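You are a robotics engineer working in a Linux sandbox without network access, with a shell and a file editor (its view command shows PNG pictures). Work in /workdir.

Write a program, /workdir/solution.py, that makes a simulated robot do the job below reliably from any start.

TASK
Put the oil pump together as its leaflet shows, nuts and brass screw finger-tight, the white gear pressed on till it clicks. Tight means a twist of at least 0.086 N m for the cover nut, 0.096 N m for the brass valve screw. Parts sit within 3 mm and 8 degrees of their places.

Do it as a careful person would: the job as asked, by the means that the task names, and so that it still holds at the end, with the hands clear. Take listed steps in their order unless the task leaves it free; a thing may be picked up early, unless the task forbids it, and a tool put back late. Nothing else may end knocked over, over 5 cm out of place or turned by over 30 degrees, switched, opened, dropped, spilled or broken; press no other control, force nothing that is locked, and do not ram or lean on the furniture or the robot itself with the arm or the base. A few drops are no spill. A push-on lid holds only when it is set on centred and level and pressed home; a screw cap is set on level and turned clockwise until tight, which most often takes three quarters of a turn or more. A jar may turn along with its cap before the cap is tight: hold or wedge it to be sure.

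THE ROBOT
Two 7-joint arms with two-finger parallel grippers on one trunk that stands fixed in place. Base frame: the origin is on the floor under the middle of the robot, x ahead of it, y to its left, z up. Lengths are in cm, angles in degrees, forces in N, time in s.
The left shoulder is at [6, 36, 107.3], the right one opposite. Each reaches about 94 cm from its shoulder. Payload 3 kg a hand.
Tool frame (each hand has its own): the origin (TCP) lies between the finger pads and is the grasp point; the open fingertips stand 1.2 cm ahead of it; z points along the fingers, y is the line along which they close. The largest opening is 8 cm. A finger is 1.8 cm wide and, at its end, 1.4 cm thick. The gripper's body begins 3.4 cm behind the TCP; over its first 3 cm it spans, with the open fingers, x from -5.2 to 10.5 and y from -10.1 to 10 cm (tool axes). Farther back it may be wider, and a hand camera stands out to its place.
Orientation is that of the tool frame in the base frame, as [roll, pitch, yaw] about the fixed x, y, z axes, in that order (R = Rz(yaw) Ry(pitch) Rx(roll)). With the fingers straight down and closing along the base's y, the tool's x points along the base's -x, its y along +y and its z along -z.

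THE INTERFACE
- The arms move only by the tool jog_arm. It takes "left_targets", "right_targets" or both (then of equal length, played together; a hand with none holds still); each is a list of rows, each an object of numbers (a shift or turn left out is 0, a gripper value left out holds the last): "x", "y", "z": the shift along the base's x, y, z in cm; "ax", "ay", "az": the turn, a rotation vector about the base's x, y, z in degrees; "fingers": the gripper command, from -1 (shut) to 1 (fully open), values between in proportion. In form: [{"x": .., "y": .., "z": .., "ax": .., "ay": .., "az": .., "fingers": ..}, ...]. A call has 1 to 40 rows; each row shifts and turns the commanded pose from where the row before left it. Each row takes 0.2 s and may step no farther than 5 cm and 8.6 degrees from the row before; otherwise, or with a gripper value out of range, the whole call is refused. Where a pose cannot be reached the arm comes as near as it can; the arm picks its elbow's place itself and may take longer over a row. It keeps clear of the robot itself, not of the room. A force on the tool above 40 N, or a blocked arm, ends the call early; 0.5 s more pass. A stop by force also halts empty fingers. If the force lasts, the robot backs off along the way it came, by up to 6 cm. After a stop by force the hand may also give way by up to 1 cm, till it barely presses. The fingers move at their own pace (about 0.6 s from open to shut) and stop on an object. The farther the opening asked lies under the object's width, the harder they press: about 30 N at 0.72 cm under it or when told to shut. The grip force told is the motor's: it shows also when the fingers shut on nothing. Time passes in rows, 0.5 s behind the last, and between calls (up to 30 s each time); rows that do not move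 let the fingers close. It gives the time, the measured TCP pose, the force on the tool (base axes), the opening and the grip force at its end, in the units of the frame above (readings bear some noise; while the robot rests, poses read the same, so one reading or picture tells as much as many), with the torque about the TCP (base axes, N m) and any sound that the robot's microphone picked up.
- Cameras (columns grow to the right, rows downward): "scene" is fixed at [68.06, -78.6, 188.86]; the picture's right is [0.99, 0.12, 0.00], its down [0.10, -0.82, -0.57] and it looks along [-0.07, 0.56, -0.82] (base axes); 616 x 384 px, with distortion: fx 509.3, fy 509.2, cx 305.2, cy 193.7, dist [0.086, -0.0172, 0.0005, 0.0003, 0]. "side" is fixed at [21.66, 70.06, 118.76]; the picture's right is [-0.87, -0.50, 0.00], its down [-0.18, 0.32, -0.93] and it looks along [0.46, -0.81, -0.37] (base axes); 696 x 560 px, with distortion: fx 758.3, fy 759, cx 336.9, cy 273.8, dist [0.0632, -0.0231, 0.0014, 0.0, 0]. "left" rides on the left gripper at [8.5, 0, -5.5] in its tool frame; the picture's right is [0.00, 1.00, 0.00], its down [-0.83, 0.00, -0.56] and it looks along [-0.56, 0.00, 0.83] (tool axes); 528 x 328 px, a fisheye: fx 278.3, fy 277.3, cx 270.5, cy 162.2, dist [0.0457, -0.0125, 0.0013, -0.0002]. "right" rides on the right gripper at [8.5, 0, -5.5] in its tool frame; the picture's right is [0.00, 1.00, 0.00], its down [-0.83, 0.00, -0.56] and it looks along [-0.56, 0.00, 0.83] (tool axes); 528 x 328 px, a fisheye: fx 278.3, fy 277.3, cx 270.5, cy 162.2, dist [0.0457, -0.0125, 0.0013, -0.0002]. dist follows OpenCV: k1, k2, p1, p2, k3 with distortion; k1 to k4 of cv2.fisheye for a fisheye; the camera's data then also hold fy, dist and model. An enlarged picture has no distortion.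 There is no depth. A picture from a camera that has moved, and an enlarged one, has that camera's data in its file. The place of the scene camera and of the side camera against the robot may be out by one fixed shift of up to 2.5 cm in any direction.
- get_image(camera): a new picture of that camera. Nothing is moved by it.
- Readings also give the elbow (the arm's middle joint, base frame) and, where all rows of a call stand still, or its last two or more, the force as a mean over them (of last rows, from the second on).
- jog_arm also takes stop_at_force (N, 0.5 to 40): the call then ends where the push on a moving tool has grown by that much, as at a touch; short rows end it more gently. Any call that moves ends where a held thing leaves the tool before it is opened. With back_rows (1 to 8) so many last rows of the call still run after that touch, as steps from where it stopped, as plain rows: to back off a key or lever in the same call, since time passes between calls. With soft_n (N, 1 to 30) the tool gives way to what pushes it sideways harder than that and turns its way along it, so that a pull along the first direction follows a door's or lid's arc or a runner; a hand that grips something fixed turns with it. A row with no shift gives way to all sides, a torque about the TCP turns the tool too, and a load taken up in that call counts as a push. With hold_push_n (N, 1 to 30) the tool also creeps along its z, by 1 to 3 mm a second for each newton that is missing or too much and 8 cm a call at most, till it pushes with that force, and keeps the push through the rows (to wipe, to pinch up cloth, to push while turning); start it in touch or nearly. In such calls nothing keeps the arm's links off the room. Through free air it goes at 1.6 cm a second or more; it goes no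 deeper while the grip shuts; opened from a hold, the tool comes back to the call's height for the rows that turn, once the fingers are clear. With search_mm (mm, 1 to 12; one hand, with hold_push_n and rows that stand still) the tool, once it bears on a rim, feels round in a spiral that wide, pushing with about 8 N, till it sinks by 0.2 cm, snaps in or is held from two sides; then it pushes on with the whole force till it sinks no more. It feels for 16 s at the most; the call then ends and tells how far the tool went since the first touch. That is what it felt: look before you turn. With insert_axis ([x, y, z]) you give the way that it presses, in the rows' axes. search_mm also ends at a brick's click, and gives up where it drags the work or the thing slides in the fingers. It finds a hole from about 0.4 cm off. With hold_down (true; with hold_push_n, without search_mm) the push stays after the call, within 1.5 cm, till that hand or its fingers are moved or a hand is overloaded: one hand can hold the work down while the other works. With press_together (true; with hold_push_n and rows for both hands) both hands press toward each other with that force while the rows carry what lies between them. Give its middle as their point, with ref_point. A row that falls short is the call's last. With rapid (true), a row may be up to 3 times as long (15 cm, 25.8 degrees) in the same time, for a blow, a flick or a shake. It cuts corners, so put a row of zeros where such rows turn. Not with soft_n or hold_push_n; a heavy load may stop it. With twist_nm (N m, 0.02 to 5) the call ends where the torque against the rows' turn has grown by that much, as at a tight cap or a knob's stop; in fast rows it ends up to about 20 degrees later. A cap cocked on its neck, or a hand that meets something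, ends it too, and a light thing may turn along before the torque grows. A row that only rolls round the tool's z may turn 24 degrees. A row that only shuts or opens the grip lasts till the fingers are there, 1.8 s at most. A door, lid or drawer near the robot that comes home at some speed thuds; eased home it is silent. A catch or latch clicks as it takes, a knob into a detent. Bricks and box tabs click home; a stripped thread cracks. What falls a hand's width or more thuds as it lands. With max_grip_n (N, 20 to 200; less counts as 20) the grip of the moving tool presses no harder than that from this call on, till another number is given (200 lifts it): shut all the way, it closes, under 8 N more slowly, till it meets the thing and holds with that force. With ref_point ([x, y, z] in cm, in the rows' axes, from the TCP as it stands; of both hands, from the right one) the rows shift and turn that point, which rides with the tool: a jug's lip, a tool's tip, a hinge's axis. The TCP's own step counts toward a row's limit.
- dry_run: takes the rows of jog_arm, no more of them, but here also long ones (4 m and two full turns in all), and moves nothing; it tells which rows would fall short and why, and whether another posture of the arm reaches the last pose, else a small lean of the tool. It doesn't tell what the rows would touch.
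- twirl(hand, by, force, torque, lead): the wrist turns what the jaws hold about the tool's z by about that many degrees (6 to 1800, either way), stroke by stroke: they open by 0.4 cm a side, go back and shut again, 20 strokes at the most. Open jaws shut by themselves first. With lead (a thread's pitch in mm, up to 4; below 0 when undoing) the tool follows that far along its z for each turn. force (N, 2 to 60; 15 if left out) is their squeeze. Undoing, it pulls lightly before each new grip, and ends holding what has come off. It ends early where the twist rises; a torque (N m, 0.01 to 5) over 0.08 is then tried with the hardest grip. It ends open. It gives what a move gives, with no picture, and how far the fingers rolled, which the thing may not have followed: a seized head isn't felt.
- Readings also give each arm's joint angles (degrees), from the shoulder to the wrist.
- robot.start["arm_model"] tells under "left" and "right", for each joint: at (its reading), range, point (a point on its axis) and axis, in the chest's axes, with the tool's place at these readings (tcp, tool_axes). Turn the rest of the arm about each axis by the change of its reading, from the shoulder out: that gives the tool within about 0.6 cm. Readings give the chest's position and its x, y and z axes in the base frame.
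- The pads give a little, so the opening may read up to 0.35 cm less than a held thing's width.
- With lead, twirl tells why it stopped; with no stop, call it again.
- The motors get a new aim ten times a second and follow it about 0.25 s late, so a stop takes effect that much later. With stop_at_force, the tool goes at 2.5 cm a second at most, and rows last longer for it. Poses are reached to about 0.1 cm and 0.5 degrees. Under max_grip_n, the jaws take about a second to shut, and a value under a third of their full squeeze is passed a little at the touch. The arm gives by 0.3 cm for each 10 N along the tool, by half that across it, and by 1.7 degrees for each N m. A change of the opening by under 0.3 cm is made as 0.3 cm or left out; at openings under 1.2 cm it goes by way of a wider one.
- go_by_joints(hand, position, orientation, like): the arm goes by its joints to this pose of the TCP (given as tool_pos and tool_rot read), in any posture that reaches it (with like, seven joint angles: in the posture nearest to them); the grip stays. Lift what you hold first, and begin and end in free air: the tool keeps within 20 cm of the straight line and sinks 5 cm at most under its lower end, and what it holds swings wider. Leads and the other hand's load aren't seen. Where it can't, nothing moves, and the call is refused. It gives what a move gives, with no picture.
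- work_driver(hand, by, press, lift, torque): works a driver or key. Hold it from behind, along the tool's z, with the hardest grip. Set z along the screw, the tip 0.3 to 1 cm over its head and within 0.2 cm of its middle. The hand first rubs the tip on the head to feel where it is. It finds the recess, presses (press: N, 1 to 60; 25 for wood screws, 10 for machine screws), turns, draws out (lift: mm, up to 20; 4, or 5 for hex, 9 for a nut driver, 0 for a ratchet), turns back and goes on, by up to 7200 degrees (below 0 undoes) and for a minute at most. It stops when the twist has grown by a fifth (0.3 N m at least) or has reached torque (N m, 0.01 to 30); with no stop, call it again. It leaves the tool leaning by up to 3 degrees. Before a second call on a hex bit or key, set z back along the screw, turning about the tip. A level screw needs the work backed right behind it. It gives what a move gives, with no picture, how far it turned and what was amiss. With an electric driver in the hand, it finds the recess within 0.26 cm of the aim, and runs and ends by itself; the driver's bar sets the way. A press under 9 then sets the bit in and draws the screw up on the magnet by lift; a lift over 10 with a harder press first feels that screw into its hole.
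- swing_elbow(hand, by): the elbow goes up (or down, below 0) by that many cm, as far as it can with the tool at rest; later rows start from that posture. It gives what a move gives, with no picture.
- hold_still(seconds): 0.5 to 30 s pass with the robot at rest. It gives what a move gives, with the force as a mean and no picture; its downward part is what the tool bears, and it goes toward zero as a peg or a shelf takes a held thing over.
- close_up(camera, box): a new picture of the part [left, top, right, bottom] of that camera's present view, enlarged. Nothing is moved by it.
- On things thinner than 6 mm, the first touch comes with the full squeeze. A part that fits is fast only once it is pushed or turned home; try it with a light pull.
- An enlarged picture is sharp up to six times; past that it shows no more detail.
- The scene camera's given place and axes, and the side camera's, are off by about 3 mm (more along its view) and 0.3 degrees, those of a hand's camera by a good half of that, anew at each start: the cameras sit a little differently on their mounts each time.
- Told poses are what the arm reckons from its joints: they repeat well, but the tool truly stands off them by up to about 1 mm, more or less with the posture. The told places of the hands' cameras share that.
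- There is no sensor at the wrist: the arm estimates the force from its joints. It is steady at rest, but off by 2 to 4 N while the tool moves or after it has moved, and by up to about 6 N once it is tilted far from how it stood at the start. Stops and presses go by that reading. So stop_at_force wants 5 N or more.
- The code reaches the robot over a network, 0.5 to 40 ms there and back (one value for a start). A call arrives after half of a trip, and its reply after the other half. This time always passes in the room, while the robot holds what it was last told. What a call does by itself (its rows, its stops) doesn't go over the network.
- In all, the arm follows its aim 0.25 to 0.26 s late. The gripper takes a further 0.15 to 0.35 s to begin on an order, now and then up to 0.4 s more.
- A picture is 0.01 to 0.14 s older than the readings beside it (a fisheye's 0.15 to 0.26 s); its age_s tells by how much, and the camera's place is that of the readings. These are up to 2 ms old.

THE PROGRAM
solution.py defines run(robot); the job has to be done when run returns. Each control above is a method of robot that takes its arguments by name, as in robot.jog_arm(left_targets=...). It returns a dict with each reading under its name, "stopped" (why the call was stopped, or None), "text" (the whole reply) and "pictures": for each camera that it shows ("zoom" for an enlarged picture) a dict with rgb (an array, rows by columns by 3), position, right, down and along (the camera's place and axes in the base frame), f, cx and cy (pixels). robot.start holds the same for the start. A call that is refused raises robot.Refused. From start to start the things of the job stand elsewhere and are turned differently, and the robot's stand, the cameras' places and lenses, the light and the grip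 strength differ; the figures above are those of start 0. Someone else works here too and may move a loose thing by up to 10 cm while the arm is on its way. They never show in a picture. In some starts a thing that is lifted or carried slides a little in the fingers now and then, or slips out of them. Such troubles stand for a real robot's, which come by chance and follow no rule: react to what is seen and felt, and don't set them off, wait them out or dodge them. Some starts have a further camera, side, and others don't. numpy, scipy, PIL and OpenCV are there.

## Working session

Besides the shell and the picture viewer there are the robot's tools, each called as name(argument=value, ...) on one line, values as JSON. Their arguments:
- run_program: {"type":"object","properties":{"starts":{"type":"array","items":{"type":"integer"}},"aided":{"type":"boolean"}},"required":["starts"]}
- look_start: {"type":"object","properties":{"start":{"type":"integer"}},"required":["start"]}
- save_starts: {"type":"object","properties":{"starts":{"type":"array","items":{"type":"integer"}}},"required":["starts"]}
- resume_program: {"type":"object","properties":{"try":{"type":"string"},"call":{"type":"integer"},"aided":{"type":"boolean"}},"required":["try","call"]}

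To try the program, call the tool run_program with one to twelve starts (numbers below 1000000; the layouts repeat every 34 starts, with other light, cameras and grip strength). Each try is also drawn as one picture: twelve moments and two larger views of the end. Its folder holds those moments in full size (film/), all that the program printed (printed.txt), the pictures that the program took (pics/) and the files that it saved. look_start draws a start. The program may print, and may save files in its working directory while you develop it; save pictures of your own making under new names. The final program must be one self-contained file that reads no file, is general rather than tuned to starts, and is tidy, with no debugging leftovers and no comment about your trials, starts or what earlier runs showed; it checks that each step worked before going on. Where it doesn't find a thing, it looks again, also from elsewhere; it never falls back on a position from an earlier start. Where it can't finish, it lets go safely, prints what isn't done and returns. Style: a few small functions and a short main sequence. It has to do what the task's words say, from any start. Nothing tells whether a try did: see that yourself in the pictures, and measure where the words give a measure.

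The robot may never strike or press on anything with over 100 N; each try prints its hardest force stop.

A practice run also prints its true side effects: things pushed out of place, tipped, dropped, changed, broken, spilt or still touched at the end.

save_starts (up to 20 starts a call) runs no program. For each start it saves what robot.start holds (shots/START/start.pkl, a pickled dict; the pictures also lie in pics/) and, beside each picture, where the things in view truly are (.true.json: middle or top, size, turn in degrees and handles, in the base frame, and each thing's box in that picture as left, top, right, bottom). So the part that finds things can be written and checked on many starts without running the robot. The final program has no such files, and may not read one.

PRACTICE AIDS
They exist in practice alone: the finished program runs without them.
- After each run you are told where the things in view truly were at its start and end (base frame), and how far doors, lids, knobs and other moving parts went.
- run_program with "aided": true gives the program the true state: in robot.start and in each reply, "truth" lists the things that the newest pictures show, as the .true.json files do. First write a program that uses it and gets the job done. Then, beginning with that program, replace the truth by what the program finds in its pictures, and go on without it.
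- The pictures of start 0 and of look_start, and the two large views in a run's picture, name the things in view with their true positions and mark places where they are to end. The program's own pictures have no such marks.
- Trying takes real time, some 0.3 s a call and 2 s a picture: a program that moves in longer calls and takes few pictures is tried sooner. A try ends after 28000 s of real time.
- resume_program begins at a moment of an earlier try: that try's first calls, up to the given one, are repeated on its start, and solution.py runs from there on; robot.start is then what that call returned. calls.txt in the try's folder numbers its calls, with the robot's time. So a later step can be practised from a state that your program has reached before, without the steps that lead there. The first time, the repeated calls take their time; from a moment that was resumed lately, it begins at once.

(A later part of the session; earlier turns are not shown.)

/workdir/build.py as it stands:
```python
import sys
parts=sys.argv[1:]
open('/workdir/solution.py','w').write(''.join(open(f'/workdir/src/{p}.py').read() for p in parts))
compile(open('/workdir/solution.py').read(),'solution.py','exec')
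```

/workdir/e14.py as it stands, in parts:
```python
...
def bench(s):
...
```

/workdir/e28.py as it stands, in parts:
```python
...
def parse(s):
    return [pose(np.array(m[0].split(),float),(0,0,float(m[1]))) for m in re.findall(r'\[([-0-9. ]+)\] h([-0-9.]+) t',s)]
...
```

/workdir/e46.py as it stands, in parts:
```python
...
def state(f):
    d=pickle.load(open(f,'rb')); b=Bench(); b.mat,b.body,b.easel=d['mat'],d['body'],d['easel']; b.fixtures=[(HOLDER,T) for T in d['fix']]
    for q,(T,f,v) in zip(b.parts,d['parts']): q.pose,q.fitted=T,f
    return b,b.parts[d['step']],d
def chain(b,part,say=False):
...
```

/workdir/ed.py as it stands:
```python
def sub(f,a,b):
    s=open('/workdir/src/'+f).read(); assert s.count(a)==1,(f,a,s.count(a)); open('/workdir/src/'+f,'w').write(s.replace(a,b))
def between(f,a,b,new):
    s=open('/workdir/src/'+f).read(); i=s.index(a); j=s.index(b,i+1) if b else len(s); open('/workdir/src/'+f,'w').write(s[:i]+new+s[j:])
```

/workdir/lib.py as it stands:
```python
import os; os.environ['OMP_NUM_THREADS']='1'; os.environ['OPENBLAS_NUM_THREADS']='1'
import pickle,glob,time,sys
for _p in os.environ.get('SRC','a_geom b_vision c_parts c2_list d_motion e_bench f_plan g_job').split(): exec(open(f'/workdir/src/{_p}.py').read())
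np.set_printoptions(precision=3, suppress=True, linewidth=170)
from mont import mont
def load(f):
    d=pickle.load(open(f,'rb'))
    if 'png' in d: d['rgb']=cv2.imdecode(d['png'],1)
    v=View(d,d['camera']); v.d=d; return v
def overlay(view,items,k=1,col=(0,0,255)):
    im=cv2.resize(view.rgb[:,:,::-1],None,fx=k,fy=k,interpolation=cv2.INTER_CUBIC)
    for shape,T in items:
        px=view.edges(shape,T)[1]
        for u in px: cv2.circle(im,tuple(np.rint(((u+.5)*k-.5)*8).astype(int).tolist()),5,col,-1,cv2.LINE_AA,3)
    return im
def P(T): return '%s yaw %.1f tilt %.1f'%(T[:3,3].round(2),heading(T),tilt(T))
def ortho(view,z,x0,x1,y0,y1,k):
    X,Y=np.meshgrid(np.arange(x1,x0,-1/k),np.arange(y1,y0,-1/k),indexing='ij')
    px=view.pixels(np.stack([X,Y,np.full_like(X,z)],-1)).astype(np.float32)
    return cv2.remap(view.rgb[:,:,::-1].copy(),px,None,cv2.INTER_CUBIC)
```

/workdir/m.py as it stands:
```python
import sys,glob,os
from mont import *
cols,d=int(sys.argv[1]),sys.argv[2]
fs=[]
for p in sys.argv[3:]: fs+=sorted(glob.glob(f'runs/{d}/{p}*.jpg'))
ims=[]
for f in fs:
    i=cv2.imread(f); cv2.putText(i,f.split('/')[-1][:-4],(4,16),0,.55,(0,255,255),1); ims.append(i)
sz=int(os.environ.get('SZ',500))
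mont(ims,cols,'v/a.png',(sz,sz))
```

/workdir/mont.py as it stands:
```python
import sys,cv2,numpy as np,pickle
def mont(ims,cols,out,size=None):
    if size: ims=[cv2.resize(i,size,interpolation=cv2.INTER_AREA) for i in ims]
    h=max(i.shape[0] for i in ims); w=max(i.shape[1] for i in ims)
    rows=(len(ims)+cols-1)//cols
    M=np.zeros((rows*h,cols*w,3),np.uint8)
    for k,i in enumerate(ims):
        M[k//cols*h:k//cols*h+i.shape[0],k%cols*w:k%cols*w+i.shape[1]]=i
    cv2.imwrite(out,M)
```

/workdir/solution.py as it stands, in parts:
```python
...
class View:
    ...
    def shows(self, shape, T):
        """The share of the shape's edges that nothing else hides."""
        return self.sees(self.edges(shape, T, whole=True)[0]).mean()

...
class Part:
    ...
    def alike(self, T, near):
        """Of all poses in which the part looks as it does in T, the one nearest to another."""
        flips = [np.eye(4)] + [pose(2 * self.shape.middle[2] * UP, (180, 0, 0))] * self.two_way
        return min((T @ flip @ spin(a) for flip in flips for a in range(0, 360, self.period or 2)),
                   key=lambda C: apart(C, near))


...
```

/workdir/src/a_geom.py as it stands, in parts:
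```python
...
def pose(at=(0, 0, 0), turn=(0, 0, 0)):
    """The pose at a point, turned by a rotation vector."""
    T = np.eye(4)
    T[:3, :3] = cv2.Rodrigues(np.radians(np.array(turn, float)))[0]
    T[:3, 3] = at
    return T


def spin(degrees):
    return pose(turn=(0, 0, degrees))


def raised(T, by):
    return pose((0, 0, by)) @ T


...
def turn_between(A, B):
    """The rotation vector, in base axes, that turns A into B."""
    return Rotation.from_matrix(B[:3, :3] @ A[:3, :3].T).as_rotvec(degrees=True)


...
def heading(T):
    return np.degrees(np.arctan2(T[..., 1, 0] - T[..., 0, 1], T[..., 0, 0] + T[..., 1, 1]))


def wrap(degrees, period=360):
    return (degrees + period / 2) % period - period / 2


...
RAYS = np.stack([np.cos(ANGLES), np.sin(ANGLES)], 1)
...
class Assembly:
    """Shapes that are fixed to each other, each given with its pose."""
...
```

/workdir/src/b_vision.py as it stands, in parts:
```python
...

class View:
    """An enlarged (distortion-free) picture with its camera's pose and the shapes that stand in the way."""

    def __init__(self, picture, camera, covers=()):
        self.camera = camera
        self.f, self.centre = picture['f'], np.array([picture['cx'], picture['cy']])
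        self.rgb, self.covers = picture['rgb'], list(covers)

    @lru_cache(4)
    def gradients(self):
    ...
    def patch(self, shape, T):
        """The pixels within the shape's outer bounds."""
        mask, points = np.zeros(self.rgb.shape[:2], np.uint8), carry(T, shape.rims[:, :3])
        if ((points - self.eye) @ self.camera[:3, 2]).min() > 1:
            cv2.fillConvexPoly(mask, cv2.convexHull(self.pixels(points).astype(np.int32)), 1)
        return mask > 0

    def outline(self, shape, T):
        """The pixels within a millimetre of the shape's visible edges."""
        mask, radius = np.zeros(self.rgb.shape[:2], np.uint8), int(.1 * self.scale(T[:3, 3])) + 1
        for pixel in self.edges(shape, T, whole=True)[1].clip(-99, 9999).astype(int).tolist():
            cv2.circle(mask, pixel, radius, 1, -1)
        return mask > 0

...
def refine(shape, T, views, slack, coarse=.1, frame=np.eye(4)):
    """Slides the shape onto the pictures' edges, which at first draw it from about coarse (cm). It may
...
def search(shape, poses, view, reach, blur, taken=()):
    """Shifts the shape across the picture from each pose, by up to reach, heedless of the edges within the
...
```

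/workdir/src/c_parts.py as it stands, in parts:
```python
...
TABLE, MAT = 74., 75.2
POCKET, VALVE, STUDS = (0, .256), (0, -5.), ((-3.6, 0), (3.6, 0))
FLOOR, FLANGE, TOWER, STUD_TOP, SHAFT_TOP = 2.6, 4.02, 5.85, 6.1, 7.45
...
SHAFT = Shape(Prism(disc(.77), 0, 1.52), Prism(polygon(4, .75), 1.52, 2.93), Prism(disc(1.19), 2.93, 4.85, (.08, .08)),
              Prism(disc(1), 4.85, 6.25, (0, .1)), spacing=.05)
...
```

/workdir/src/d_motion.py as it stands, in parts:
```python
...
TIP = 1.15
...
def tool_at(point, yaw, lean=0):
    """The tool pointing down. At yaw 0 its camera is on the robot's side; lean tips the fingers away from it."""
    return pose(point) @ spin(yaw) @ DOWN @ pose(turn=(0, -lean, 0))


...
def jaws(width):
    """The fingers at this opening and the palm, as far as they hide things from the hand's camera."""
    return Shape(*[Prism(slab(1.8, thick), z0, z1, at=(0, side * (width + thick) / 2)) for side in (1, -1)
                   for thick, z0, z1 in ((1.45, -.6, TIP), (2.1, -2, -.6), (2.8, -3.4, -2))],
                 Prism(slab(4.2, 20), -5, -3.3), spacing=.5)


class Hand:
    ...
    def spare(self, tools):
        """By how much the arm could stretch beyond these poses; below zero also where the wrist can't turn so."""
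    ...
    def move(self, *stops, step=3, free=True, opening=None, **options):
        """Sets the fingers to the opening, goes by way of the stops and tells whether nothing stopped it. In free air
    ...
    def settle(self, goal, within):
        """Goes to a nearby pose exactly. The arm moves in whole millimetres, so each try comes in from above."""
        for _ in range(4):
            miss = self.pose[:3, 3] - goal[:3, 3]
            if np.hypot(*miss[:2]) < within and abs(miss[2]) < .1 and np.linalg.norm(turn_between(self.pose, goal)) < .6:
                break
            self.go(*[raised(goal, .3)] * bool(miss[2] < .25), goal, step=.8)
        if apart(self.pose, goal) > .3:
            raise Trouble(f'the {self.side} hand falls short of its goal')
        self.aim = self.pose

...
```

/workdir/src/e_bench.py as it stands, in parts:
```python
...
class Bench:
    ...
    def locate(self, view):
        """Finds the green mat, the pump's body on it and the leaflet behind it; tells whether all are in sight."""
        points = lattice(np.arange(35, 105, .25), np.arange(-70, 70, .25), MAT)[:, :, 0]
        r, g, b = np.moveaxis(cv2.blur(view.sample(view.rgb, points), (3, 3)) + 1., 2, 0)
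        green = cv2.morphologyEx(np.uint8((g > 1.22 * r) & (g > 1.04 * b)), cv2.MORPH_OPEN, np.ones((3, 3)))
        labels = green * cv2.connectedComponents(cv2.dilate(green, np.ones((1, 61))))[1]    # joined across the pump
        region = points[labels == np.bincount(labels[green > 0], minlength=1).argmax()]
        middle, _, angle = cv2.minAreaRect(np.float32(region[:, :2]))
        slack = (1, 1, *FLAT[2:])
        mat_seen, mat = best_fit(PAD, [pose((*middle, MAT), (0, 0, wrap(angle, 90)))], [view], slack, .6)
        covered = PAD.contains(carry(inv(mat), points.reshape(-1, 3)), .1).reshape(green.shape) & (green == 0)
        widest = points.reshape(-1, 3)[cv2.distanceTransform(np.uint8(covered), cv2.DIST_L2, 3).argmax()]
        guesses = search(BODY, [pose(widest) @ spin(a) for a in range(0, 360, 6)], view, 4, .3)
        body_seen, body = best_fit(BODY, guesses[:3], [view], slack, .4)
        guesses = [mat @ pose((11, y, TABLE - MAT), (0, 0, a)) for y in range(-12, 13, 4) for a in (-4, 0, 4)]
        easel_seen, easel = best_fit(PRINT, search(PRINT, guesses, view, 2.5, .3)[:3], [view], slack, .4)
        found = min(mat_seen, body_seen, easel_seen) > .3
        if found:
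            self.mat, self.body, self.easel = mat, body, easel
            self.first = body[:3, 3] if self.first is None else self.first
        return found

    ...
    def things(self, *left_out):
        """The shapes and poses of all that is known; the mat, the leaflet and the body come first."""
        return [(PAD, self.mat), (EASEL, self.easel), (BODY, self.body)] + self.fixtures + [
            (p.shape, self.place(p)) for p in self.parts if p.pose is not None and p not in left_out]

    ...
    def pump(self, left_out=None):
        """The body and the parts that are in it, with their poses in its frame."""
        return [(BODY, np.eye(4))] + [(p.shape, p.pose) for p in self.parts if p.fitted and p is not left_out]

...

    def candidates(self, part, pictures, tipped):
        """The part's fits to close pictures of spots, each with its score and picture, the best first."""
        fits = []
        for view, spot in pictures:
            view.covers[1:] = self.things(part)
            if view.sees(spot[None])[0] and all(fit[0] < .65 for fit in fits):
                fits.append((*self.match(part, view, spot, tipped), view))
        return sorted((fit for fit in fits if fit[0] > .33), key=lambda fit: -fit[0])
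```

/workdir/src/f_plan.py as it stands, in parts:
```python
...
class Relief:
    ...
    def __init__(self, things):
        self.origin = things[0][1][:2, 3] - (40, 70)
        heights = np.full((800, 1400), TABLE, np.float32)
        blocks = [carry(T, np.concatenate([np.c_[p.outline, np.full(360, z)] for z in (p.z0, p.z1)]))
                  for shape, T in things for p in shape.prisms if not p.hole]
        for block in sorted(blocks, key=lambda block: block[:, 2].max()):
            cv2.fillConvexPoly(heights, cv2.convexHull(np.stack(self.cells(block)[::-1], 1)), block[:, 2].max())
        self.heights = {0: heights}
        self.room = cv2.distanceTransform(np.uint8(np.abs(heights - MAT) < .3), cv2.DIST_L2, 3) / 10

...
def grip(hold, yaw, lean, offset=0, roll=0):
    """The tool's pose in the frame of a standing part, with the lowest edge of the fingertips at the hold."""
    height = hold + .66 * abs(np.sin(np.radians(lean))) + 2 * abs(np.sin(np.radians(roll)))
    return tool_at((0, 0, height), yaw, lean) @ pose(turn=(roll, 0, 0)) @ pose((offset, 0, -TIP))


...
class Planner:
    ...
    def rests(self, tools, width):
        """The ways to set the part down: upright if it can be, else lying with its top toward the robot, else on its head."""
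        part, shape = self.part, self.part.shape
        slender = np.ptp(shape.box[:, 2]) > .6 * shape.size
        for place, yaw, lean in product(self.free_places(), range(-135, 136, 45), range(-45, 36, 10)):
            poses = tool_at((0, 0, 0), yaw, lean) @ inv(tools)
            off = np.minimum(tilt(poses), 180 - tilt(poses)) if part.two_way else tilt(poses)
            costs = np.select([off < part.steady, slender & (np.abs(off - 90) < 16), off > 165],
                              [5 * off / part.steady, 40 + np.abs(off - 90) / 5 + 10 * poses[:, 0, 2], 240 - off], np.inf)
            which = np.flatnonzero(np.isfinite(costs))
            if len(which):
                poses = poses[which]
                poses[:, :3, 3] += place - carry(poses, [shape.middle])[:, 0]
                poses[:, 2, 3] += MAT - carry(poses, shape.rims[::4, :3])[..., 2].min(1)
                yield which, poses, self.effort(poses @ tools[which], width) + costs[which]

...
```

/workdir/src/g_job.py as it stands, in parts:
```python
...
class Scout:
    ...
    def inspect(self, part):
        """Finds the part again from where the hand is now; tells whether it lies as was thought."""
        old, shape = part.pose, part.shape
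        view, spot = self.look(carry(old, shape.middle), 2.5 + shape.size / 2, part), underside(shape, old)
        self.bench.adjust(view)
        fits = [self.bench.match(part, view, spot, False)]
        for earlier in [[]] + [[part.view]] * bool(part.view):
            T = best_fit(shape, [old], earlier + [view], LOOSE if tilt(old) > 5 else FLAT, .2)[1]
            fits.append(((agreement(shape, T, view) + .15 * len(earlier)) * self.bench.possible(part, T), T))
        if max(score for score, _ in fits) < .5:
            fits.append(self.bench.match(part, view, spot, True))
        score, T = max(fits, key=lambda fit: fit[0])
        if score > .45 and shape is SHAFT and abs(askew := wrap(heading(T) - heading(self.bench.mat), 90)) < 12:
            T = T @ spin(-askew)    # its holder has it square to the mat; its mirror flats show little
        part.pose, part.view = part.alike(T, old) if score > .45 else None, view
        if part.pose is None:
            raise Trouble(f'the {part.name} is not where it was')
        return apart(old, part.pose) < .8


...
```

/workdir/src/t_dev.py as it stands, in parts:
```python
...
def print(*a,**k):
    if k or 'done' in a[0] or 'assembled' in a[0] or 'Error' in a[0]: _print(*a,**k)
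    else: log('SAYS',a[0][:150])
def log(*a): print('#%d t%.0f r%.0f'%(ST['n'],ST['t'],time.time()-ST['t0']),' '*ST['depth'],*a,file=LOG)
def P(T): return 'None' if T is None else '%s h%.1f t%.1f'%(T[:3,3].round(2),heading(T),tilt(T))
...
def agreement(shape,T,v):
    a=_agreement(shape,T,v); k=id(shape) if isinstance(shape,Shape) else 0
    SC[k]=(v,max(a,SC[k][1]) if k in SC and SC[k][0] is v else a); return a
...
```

```bash
cd /workdir; grep -nE "==== step [1-4]" runs/040_start128/log.txt | cut -c1-100; awk '/==== step 2 shaft/,/==== step 4/' runs/040_start128/log.txt | grep -vE "found|locate|adjust|survey" | cut -c1-200 | head -70
```

```text
51:#186 t196 r564  ==== step 1 inner rotor tries 0
61:#208 t238 r598  ==== step 2 shaft tries 0
72:#230 t284 r637  ==== step 3 cover tries 0
91:#311 t349 r750  ==== step 3 cover tries 1
111:#382 t444 r844  ==== step 3 cover tries 2
123:#405 t515 r900  ==== step 4 cover nut tries 0
#208 t238 r598  ==== step 2 shaft tries 0
#208 t238 r598    plan 4.8 left direct w1.0 [76.74 21.54 81.56] y7 l10 > [75.48 -4.19 82.79] y-20 l10 margin 7
#212 t252 r604    inspect shaft [76.91 21.58 75.2 ] h13.3 t0.5 [ 0.006 -0.005 -0.01 ] True 0.60
#218 t262 r609    grasped w 0.9 two-view [-0.034 -0.015 -0.017] 0.60 shown 0.91
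#220 t265 r612    watch held [ 0.03  -0.089  0.02 ] [1.1 0.6 0.2] 0.50 body [75.7  -4.19 75.17] h0.1 t0.1 [ 0.038  0.058 -0.068] 0.69
#222 t268 r615    watch held [-0.064  0.017 -0.038] [-0.  -1.4  0.8] 0.53 body [75.71 -4.18 75.13] h0.1 t0.2 [ 0.008  0.012 -0.04 ] 0.69
#224 t270 r618    watch held [0.031 0.004 0.024] [0.1 0.7 0.7] 0.52 body [75.68 -4.2  75.18] h0.0 t0.1 [-0.027 -0.019  0.05 ] 0.68
#227 t280 r629        ! jog_arm [75.55, -4.19, 82.77] [-0.4, -2.6, -0.5] ['stopped in row 31 (left hand): ']
#228 t282 r633    lower short 0.29 foot [ 0.06 -0.03  1.19] h0.1 t0.1 [-1.3, -2.1, 4.1]
#230 t284 r636    measure 1.20 h0 > 1.20 h2 True 0.63 body [ 0.03  0.06 -0.05] 0.1
#230 t284 r637  ==== step 3 cover tries 0
#230 t284 r637    plan 3.4 right direct w2.4 [ 74.22 -26.    77.33] y-2 l0 > [75.72 -4.17 81.33] y60 l0 margin 7
#234 t300 r647    inspect cover [ 74.19 -26.02  75.27] h117.6 t0.5 [-0.022 -0.019  0.11 ] True 0.64
#239 t308 r652        ! jog_arm [74.2, -26.01, 79.98] [-0.6, 0.4, -1.1] ['stopped in row 5 (right hand): the held thing left the tool']
#239 t308 r652     TROUBLE in grasp the right hand was stopped: stopped in row 5 (right hand): the held thing left the tool; the commanded pose is now the measured one
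#239 t308 r652  SAYS cover: the right hand was stopped: stopped in row 5 (right hand): the held thing left the tool; the commanded pose is now the measured one
#239 t308 r652  RECOVER cover 0.0
#247 t323 r662   overview [75.6  -4.26 75.18] h0.1 t0.3
#311 t349 r750  ==== step 3 cover tries 1
#311 t349 r751    plan 3.7 right direct w2.4 [ 74.2  -26.18  77.33] y-4 l0 > [75.62 -4.28 81.37] y60 l0 margin 7
#315 t391 r766    inspect cover [ 74.16 -26.2   75.29] h116.1 t0.5 [-0.026 -0.027  0.13 ] True 0.64
#321 t400 r771    grasped w 2.33 two-view [ 0.078 -0.019 -0.067] 0.69 shown 0.81
#322 t402 r772       ! jog_arm [74.5, -21.96, 81.28] [-1.9, -0.5, 0.5] ['stopped in row 3 (right hand): the held thing left the tool']
#322 t402 r772    TROUBLE in put_in the right hand was stopped: stopped in row 3 (right hand): the held thing left the tool; the commanded pose is now the measured one
#322 t402 r772  SAYS cover: the right hand was stopped: stopped in row 3 (right hand): the held thing left the tool; the commanded pose is now the measured one
#322 t402 r772  RECOVER cover 0.0
#330 t416 r782   overview [75.63 -4.28 75.19] h0.1 t0.2
#382 t444 r844  ==== step 3 cover tries 2
#382 t444 r845    plan 4.0 right direct w2.4 [ 74.22 -25.17  77.36] y-31 l5 > [75.56 -4.34 81.44] y30 l5 margin 7
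#386 t483 r861    inspect cover [ 74.34 -25.22  75.24] h118.9 t0.1 [0.041 0.005 0.096] True 0.50
#391 t492 r867    grasped w 2.33 two-view [-0.011  0.01   0.016] 0.70 shown 0.81
#393 t495 r871    watch held [ 0.006 -0.027  0.003] [ 0.1 -0.  -0.2] 0.66 body [75.64 -4.29 75.23] h0.0 t0.2 [ 0.016 -0.018  0.032] 0.68
#395 t498 r875    watch held [-0.     0.    -0.001] [-0.1 -0.   0. ] 0.64 body [75.65 -4.27 75.22] h-0.0 t0.1 [ 0.005  0.028 -0.006] 0.69
#397 t500 r878    watch held [ 0.003  0.007 -0.   ] [-0.2 -0.  -0.1] 0.62 body [75.66 -4.25 75.22] h0.0 t0.1 [0.016 0.019 0.005] 0.69
#402 t511 r892        ! jog_arm [75.59, -4.19, 81.43] [-1.0, -0.5, 1.1] ['stopped in row 22 (right hand): ']
#403 t512 r896        ! jog_arm [75.59, -4.19, 81.43] [-1.0, -0.6, 0.9] ['stopped in row 5 (right hand): ']
#403 t512 r896    lower short 0.30 foot [0.01 0.09 4.02] h179.9 t0.2 [-1.0, -0.6, 0.9]
#405 t515 r900    measure 4.02 h180 > 4.03 h-180 True 0.67 body [-0.01  0.02  0.02] -0.0
#405 t515 r900  ==== step 4 cover nut tries 0
```

```bash
cd /workdir; grep -B6 -A3 "TROUBLE in measure" runs/040_start128/log.txt runs/040_start132/log.txt -h | cut -c1-200; rm -f runs/tmp/*; cp runs/040_start128/0657*trouble.jpg runs/040_start132/0434*trouble.jpg runs/040_start132/0575*trouble.jpg runs/040_start129/0557*trouble.jpg runs/040_start129/052[2-6]*watch.jpg runs/tmp/; SZ=500 python3 m.py 3 tmp 0
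```

```text
#596 t909 r1460    measure 5.42 h119 > 5.42 h122 True 0.59 body [ 0.05 -0.05  0.04] 0.3
#608 t942 r1511    measure 5.32 h180 > 5.32 h-177 True 0.58 body [ 0.05  0.   -0.09] -0.1
#621 t974 r1559    measure 5.21 h-120 > 5.23 h-118 True 0.60 body [0.04 0.21 0.11] 0.1
#633 t1006 r1603    measure 5.13 h-60 > 5.09 h-58 True 0.61 body [-0.17 -0.03  0.01] 0.8
#647 t1040 r1659    measure 4.99 h-1 > 5.00 h1 True 0.53 body [ 0.04  0.07 -0.03] 1.3
#653 t1051 r1672    measure 4.98 h-61 > 4.99 h-59 True 0.56 body [0.16 0.05 0.04] 1.8
#657 t1060 r1686     TROUBLE in measure the pump body is not where it was
#657 t1060 r1686  SAYS cover nut: the pump body is not where it was
#657 t1060 r1686  RECOVER None 2.06
#662 t1070 r1693    locate True [72.24 -5.17 75.19] h0.0 t0.1 [75.08 -4.14 75.21] h0.2 t0.2 [83.02 -5.3  73.97] h0.6 t0.1
--
#368 t716 r1191    measure 5.64 h90 > 5.64 h93 True 0.60 body [ 0.08 -0.    0.07] 0.6
#370 t718 r1195    measure 5.64 h93 > 5.66 h93 True 0.57 body [-0.01  0.06  0.  ] 0.8
#382 t757 r1241    measure 5.56 h154 > 5.55 h155 True 0.46 body [-0.03  0.02 -0.  ] 1.0
#397 t799 r1288    measure 5.45 h-146 > 5.45 h-146 False 0.41 body [-0.04 -0.08  0.01] 1.1
#409 t838 r1345    measure 5.34 h-86 > 5.34 h-86 False 0.42 body [ 0.11  0.1  -0.04] 0.7
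#422 t878 r1391    measure 5.24 h-26 > 5.24 h-26 False 0.29 body [0.07 0.   0.16] 1.4
#434 t916 r1440     TROUBLE in measure the pump body is not where it was
#434 t916 r1440  SAYS cover nut: the pump body is not where it was
#434 t916 r1440  RECOVER None 2.02
#438 t925 r1447    locate True [77.48 -0.14 75.19] h0.1 t0.1 [80.22  0.53 75.2 ] h0.3 t0.1 [88.2  -0.25 73.97] h0.7 t0.1
```

View /workdir/v/a.png

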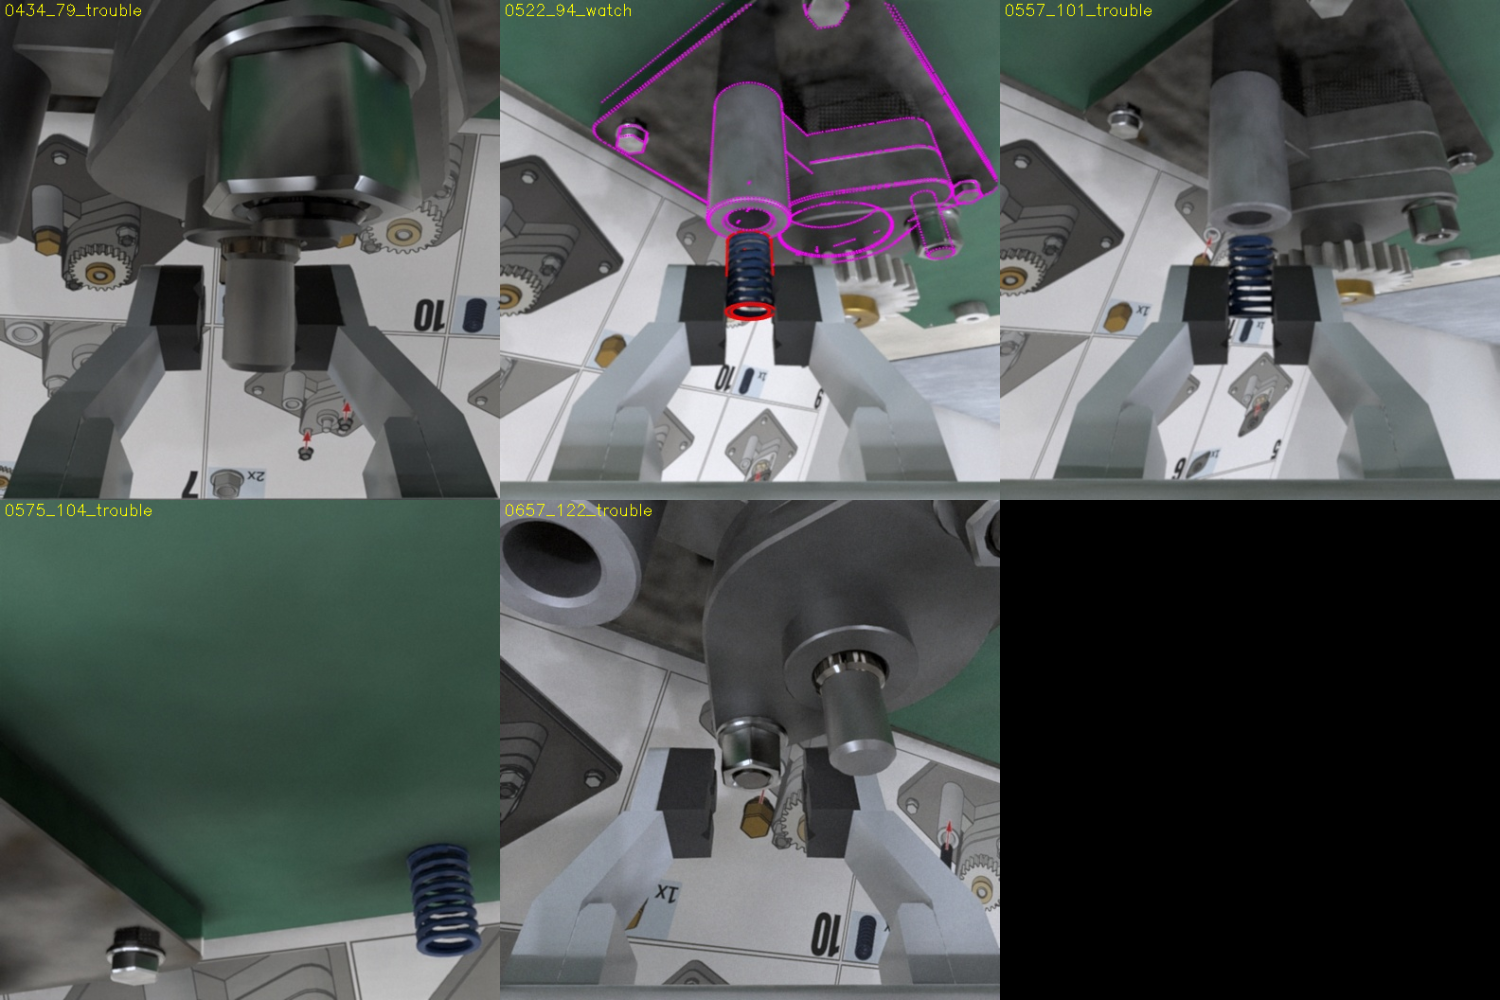

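```bash
cd /workdir; cat > e52.py <<'E'
exec(open("e46.py").read().split("if __name__")[0])
for d in sorted(glob.glob('runs/0[34]*_*')):
    if d[5:8] not in('032','033','038','040'): continue
    L=open(d+'/log.txt').read().split('\n')
    for l in L:
        m=re.search(r'^#(\d+).*==== step 2 ',l)
        if m: b,part,_=state(f'{d}/state_{m[1]}.pkl'); old=part.pose
        m=re.search(r'^#(\d+).*inspect shaft',l)
        if m:
            k=pickle.load(open(glob.glob(f'{d}/%04d_*_inspect.pkl'%int(m[1]))[0],'rb'))
            v=View(dict(rgb=cv2.imdecode(k['png'],1),f=k['f'],cx=k['cx'],cy=k['cy']),k['camera'],[(jaws(1.7),k['tool'])]+b.things(part))
            T=k['poses'][0]; T=T@spin(-heading(T))
            sc=[agreement(SHAFT,refine(SHAFT,T@spin(a),[v],(.2,.2,.05,.2,.2,.1),.05),v) for a in range(-42,45,6)]
            print(d[5:],'survey %.0f inspect %.0f'%(wrap(heading(old),90),wrap(heading(k['poses'][0]),90)),'best',np.argmax(sc)*6-42,' '.join('%.0f'%(100*s) for s in sc))
E
python3 e52.py
```

```text
032_start102 survey 1 inspect -0 best 6 57 57 57 59 60 61 63 64 64 62 61 59 59 58 57
032_start104 survey -0 inspect -0 best 6 55 54 55 56 57 59 60 59 61 57 56 55 54 53 52
032_start105 survey -2 inspect -0 best 0 53 55 57 56 57 56 57 58 57 55 55 54 54 52 53
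032_start106 survey -0 inspect 0 best 6 59 60 61 63 64 64 67 68 68 65 64 63 61 59 60
032_start107 survey 2 inspect 0 best 0 61 61 61 63 65 66 69 70 69 66 65 64 61 61 61
032_start108 survey 1 inspect 0 best 0 59 60 60 62 63 63 66 66 66 64 63 61 60 59 60
032_start109 survey 1 inspect 0 best 42 46 46 43 44 43 44 46 48 48 48 44 43 44 46 49
032_start58 survey -1 inspect 0 best 0 56 55 55 58 59 60 61 64 64 61 59 57 56 55 55
033_start110 survey -1 inspect -0 best -6 57 58 58 60 62 63 65 64 65 61 60 59 58 57 56
033_start111 survey 0 inspect 0 best 0 59 58 58 61 61 61 65 65 65 62 61 60 59 57 57
033_start112 survey -1 inspect 0 best 0 51 50 49 48 49 50 52 53 53 51 49 49 48 49 49
033_start113 survey -1 inspect 0 best -6 55 56 57 60 60 62 64 63 62 60 58 57 56 54 55
033_start114 survey 0 inspect 0 best 0 59 59 59 62 63 64 65 67 67 64 61 62 61 59 58
033_start115 survey -30 inspect -31 best 6 53 52 52 52 52 53 54 57 57 55 52 52 54 54 54
033_start115 survey 5 inspect 0 best 0 46 45 45 45 45 46 47 49 49 49 49 46 47 47 47
033_start116 survey 0 inspect -0 best 0 61 61 62 64 65 65 68 69 69 66 64 63 62 61 61
038_start117 survey 1 inspect -0 best 6 59 59 60 61 62 65 66 66 66 64 63 62 60 59 59
038_start118 survey -3 inspect -0 best 0 59 59 60 62 63 64 64 65 64 61 61 59 58 57 57
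038_start119 survey -1 inspect -0 best -6 55 57 60 61 61 60 61 60 59 58 57 56 56 54 54
038_start120 survey -3 inspect 0 best 6 52 54 55 56 58 58 58 58 60 58 55 53 53 53 52
038_start121 survey 3 inspect -0 best 0 55 55 57 58 60 60 63 65 63 62 59 58 57 56 55
038_start122 survey 1 inspect -0 best 6 58 57 59 61 61 63 64 65 65 63 61 60 58 57 57
038_start123 survey 1 inspect 0 best -6 56 57 59 60 61 63 64 62 61 59 56 55 54 54 55
038_start124 survey 0 inspect -0 best 6 58 59 59 61 63 63 65 66 67 64 61 61 59 58 57
040_start125 survey -2 inspect 0 best 0 58 58 59 61 62 63 64 66 64 61 61 60 58 57 57
040_start126 survey 0 inspect 0 best 0 58 59 60 62 62 64 66 67 66 65 64 62 60 60 59
040_start127 survey -4 inspect 0 best 6 59 60 62 62 65 65 66 67 67 64 63 61 62 60 59
040_start128 survey 27 inspect 13 best 0 56 56 57 57 59 60 61 63 63 62 60 59 59 57 56
040_start129 survey -1 inspect 0 best 0 55 58 59 59 58 59 59 61 60 58 57 55 53 53 54
040_start130 survey -0 inspect 0 best 0 52 51 50 49 49 51 52 55 54 50 50 49 48 48 50
040_start131 survey 1 inspect -0 best 0 51 52 51 50 50 50 53 54 54 52 51 48 49 48 48
040_start132 survey 1 inspect 0 best 0 51 51 52 52 53 54 58 59 59 57 54 53 52 51 51
```

```bash
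cd /workdir; python3 - <<'E'
from ed import *
between('g_job.py',"        if score > .45 and shape is SHAFT and abs(askew","        part.pose, part.view = part.alike(T, old)","""        if score > .45 and shape is SHAFT:
            T = self.bench.flats(T, view)
""")
sub('e_bench.py',"""    def candidates(self, part, pictures, tipped):
""","""    def flats(self, T, view):
        \"\"\"The shaft's pose with the turn that suits its mirror flats best; in doubt, square to the mat.\"\"\"
        turns = [T @ spin(heading(self.mat) - heading(T) + a) for a in range(0, 90, 6)]
        return max(turns, key=lambda C: agreement(SHAFT, C, view) + .03 * (C is turns[0]))

    def candidates(self, part, pictures, tipped):
""")
s=open('e52.py').read()
s=s[:s.index("            T=k['poses'][0]")]+"""            print(d[5:],[round(float(wrap(heading(b.flats(k['poses'][0]@spin(a),v)),90))) for a in (0,)],end='; ')
"""
open('e53.py','w').write(s)
E
python3 e53.py; echo; python3 build.py a_geom b_vision c_parts c2_list d_motion e_bench f_plan g_job; python3 -m pyflakes solution.py 2>&1 | head; awk 'length>120{print FILENAME": "FNR": "length}' src/[a-g]*.py; wc solution.py
python3 - <<'E'
import re,ast
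s=open('/workdir/solution.py').read(); t=ast.parse(s)
names=set()
for n in ast.walk(t):
    if isinstance(n,(ast.FunctionDef,ast.ClassDef)): names.add(n.name)
    if isinstance(n,ast.Name) and isinstance(n.ctx,ast.Store): names.add(n.id)
    if isinstance(n,ast.Attribute) and isinstance(n.ctx,ast.Store): names.add(n.attr)
    if isinstance(n,ast.alias): names.add(n.asname or n.name)
print([n for n in names if len(re.findall(r'\b'+re.escape(n)+r'\b',s))<2])
E
```

```text
032_start102 [0]; 032_start104 [0]; 032_start105 [0]; 032_start106 [0]; 032_start107 [0]; 032_start108 [0]; 032_start109 [0]; 032_start58 [0]; 033_start110 [0]; 033_start111 [0]; 033_start112 [0]; 033_start113 [0]; 033_start114 [0]; 033_start115 [0]; 033_start115 [0]; 033_start116 [0]; 038_start117 [0]; 038_start118 [0]; 038_start119 [0]; 038_start120 [0]; 038_start121 [0]; 038_start122 [0]; 038_start123 [0]; 038_start124 [0]; 040_start125 [0]; 040_start126 [0]; 040_start127 [0]; 040_start128 [0]; 040_start129 [0]; 040_start130 [0]; 040_start131 [0]; 040_start132 [0]; 
python3.13: No module named pyflakes
src/b_vision.py: 80: 123
src/b_vision.py: 96: 122
src/d_motion.py: 113: 121
src/e_bench.py: 126: 122
src/f_plan.py: 73: 123
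src/f_plan.py: 106: 132
src/f_plan.py: 133: 126
src/f_plan.py: 140: 122
src/f_plan.py: 201: 124
src/f_plan.py: 232: 121
src/g_job.py: 209: 121
src/g_job.py: 232: 123
src/g_job.py: 396: 121
src/g_job.py: 402: 128
 1537 10043 79818 solution.py
[]
```

```bash
cd /workdir; awk 'length>120{print FILENAME": "FNR": "$0}' src/[a-g]*.py
```

```text
src/b_vision.py: 80:         shares = {'blue': np.mean((b > 1.5 * r) & (b > 1.23 * g)), 'brass': np.mean(np.minimum(r, g) > 1.4 * b), None: .36}
src/b_vision.py: 96:         return np.uint8([cv2.distanceTransform(np.uint8(other), cv2.DIST_L2, 3).clip(0, 255).round() for other in others])
src/d_motion.py: 113:             if np.hypot(*miss[:2]) < within and abs(miss[2]) < .1 and np.linalg.norm(turn_between(self.pose, goal)) < .6:
src/e_bench.py: 126:         taken = [view.patch(p.shape, p.pose) for p in self.parts if p.pose is not None and not p.fitted and p is not part]
src/f_plan.py: 73:     tools = np.array([tool_at((0, 0, 0), side, lean) @ pose((offset, 0, deep - TIP)) for side, lean, deep, offset in ways])
src/f_plan.py: 106:         return cost + np.where(spare > self.margin / 10, 8 / (1 + spare.clip(0)), np.inf) + self.whim * np.random.rand(*spare.shape)
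src/f_plan.py: 133:         """The ways to set the part down: upright if it can be, else lying with its top toward the robot, else on its head."""
src/f_plan.py: 140:                               [5 * off / part.steady, 40 + np.abs(off - 90) / 5 + 10 * poses[:, 0, 2], 240 - off], np.inf)
src/f_plan.py: 201:         tools = np.array([tool_at(top, yaw, lean) @ pose((-.66 * np.sign(lean), aside, -TIP)) for yaw, lean, aside in ways])
src/f_plan.py: 232:             grasp = pose((.018 * lean, 0, 0)) @ grip(hold, 0, lean, 0, roll)    # with both ends of the flats on the pads
src/g_job.py: 209:             if hand.move(raised(hand.pose, level - before), step=.12, stop_at_force=6) or before - hand.pose[2, 3] < .06:
src/g_job.py: 232:         grasp = max((grip(hold + .15, yaw, 0) for yaw in range(0, 360, 15)), key=lambda G: (meeting @ self.held @ G)[2, 0])
src/g_job.py: 396:         """Looks down the valve's bore. Tells whether the plunger covers its black floor, or the blue spring is in it."""
src/g_job.py: 402:         rings = np.array([np.c_[radius * RAYS + VALVE, np.full(360, z)] for radius, z in ((.2, 3.2), (.53, 5.1), (.95, TOWER))])
```

```bash
cd /workdir; python3 - <<'E'
from ed import *
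sub('b_vision.py',"""        shares = {'blue': np.mean((b > 1.5 * r) & (b > 1.23 * g)), 'brass': np.mean(np.minimum(r, g) > 1.4 * b), None: .36}
""","""        blue, brass = (b > 1.5 * r) & (b > 1.23 * g), np.minimum(r, g) > 1.4 * b
        shares = {'blue': blue.mean(), 'brass': brass.mean(), None: .36}
""")
sub('b_vision.py',"np.uint8([cv2.distanceTransform(np.uint8(other), cv2.DIST_L2, 3).clip(0, 255).round() for other in others])","np.uint8([depth(other).clip(0, 255).round() for other in others])")
sub('b_vision.py',"""class View:
""",'''def depth(mask):
    """How many pixels each one lies within the mask."""
    return cv2.distanceTransform(np.uint8(mask), cv2.DIST_L2, 3)


class View:
''')
sub('e_bench.py',"cv2.distanceTransform(np.uint8(covered), cv2.DIST_L2, 3)","depth(covered)")
sub('f_plan.py',"cv2.distanceTransform(np.uint8(np.abs(heights - MAT) < .3), cv2.DIST_L2, 3)","depth(np.abs(heights - MAT) < .3)")
sub('d_motion.py',"""            miss = self.pose[:3, 3] - goal[:3, 3]
            if np.hypot(*miss[:2]) < within and abs(miss[2]) < .1 and np.linalg.norm(turn_between(self.pose, goal)) < .6:
""","""            miss, askew = self.pose[:3, 3] - goal[:3, 3], np.linalg.norm(turn_between(self.pose, goal))
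            if np.hypot(*miss[:2]) < within and abs(miss[2]) < .1 and askew < .6:
""")
sub('e_bench.py',"""        taken = [view.patch(p.shape, p.pose) for p in self.parts if p.pose is not None and not p.fitted and p is not part]
        taken += [view.patch(*fixture) for fixture in self.fixtures] + [view.outline(Assembly(self.pump()), self.body)]
""","""        known = [(p.shape, p.pose) for p in self.parts if p.pose is not None and not p.fitted and p is not part]
        taken = [view.patch(*thing) for thing in known + self.fixtures]
        taken.append(view.outline(Assembly(self.pump()), self.body))
""")
sub('f_plan.py',"""    tools = np.array([tool_at((0, 0, 0), side, lean) @ pose((offset, 0, deep - TIP)) for side, lean, deep, offset in ways])
""","""    tools = np.array([tool_at((0, 0, 0), side, lean) @ pose((x, 0, deep - TIP)) for side, lean, deep, x in ways])
""")
sub('f_plan.py',"""        return cost + np.where(spare > self.margin / 10, 8 / (1 + spare.clip(0)), np.inf) + self.whim * np.random.rand(*spare.shape)
""","""        strain = np.where(spare > self.margin / 10, 8 / (1 + spare.clip(0)), np.inf)
        return cost + strain + self.whim * np.random.rand(*spare.shape)
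""")
sub('f_plan.py',"The ways to set the part down: upright if it can be, else lying with its top toward the robot, else on its head.","The ways to set the part down: best upright, else lying with its top toward the robot, else on its head.")
sub('f_plan.py',"""            costs = np.select([off < part.steady, slender & (np.abs(off - 90) < 16), off > 165],
                              [5 * off / part.steady, 40 + np.abs(off - 90) / 5 + 10 * poses[:, 0, 2], 240 - off], np.inf)
""","""            rise = np.abs(off - 90)
            costs = np.select([off < part.steady, slender & (rise < 16), off > 165],
                              [5 * off / part.steady, 40 + rise / 5 + 10 * poses[:, 0, 2], 240 - off], np.inf)
""")
sub('f_plan.py',"pose((-.66 * np.sign(lean), aside, -TIP)) for yaw, lean, aside in ways])","pose((-.66 * np.sign(lean), y, -TIP)) for yaw, lean, y in ways])")
sub('f_plan.py',"    # with both ends of the flats on the pads","    # both ends of the flats on the pads")
sub('g_job.py',"""            if hand.move(raised(hand.pose, level - before), step=.12, stop_at_force=6) or before - hand.pose[2, 3] < .06:
""","""            there = hand.move(raised(hand.pose, level - before), step=.12, stop_at_force=6)
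            if there or before - hand.pose[2, 3] < .06:
""")
sub('g_job.py',"""        grasp = max((grip(hold + .15, yaw, 0) for yaw in range(0, 360, 15)), key=lambda G: (meeting @ self.held @ G)[2, 0])
""","""        ways = [grip(hold + .15, yaw, 0) for yaw in range(0, 360, 15)]
        grasp = max(ways, key=lambda G: (meeting @ self.held @ G)[2, 0])
""")
sub('g_job.py',"Looks down the valve's bore. Tells whether the plunger covers its black floor, or the blue spring is in it.","Looks down the valve's bore. Tells whether the plunger hides its black floor, or the spring is in it.")
sub('g_job.py',"for radius, z in ((.2, 3.2), (.53, 5.1), (.95, TOWER))])","for r, z in ((.2, 3.2), (.53, 5.1), (.95, TOWER))])")
sub('g_job.py',"np.c_[radius * RAYS + VALVE,","np.c_[r * RAYS + VALVE,")
E
awk 'length>120{print FILENAME": "FNR": "$0}' src/[a-g]*.py; grep -n "depth\b" src/[a-g]*.py | cut -c1-140; head -5 src/a_geom.py; python3 e53.py | cut -c1-200; python3 - <<'E'
exec(open("/workdir/e46.py").read().split("if __name__")[0])
for f in ('runs/038_start124/state_460.pkl',):
    b,part,d=state(f); print(P(part.pose)); print(chain(b,part,True))
E
```

```text
src/b_vision.py:5:def depth(mask):
src/b_vision.py:102:        return np.uint8([depth(other).clip(0, 255).round() for other in others])
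src/e_bench.py:47:        widest = points.reshape(-1, 3)[depth(covered).argmax()]
src/f_plan.py:33:        self.room = depth(np.abs(heights - MAT) < .3) / 10
from contextlib import suppress
from dataclasses import dataclass
from functools import cached_property, lru_cache
from itertools import product

032_start102 [0]; 032_start104 [0]; 032_start105 [0]; 032_start106 [0]; 032_start107 [0]; 032_start108 [0]; 032_start109 [0]; 032_start58 [0]; 033_start110 [0]; 033_start111 [0]; 033_start112 [0]; 033
[ 84.85 -26.11  74.82] yaw 107.7 tilt 92.2
  10.2 right False w-0.70 [ 84.84 -26.93  76.99] yaw 0.0 tilt 30.0 m 7 3.9s [ 86.35 -28.7   74.82] yaw 107.7 tilt 92.2
  52.2 right False w1.70 [ 86.18 -28.07  75.91] yaw -94.6 tilt 17.4 m 7 1.3s [ 73.03 -26.91  76.05] yaw -143.9 tilt 90.0
  20.5 right False w1.70 [ 72.3  -26.91  76.95] yaw 0.0 tilt 32.0 m 7 2.1s [ 72.48 -27.23  75.66] yaw 126.1 tilt 35.0
  7.5 right True w1.30 [ 72.39 -26.87  76.75] yaw -23.9 tilt 5.0 m 7 0.9s [3.6  0.   4.91] yaw 170.0 tilt 0.0
['drag', 't90', 't35', 'direct']
```

```bash
cd /workdir; python3 - <<'E'
s=open('src/a_geom.py').read()
doc='''"""Puts the oil pump together, step by step as its leaflet shows.

The hand cameras find the parts by fitting their shapes to enlarged pictures. Each part is lined up by sight, lowered
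by touch and seen to be on its seat. The gear is pressed on till it clicks; the nuts and the screw are turned till
they spread the jaws. After any trouble the bench is looked over anew and the step is tried again.
"""
'''
if not s.startswith('"""'): open('src/a_geom.py','w').write(doc+s)
E
cat > fin.sh <<'E'
#!/bin/bash
cd /workdir; python3 build.py a_geom b_vision c_parts c2_list d_motion e_bench f_plan g_job; md5sum solution.py
E
chmod +x fin.sh; ./fin.sh; cp solution.py clean_v1.txt; tail -12 solution.py
```

```text
5f4e0a3556679ff5b1505328f792e0c9  solution.py
                act()
            except self.mishaps as trouble:
                print(trouble)


def run(robot):
    fitter = Fitter(robot)
    undone = list(fitter.bench.parts)
    while undone and fitter.complete(undone[0]):
        undone.pop(0)
    fitter.withdraw()
    print('Not done: ' + ', '.join(part.name for part in undone) if undone else 'The oil pump is assembled.')
```

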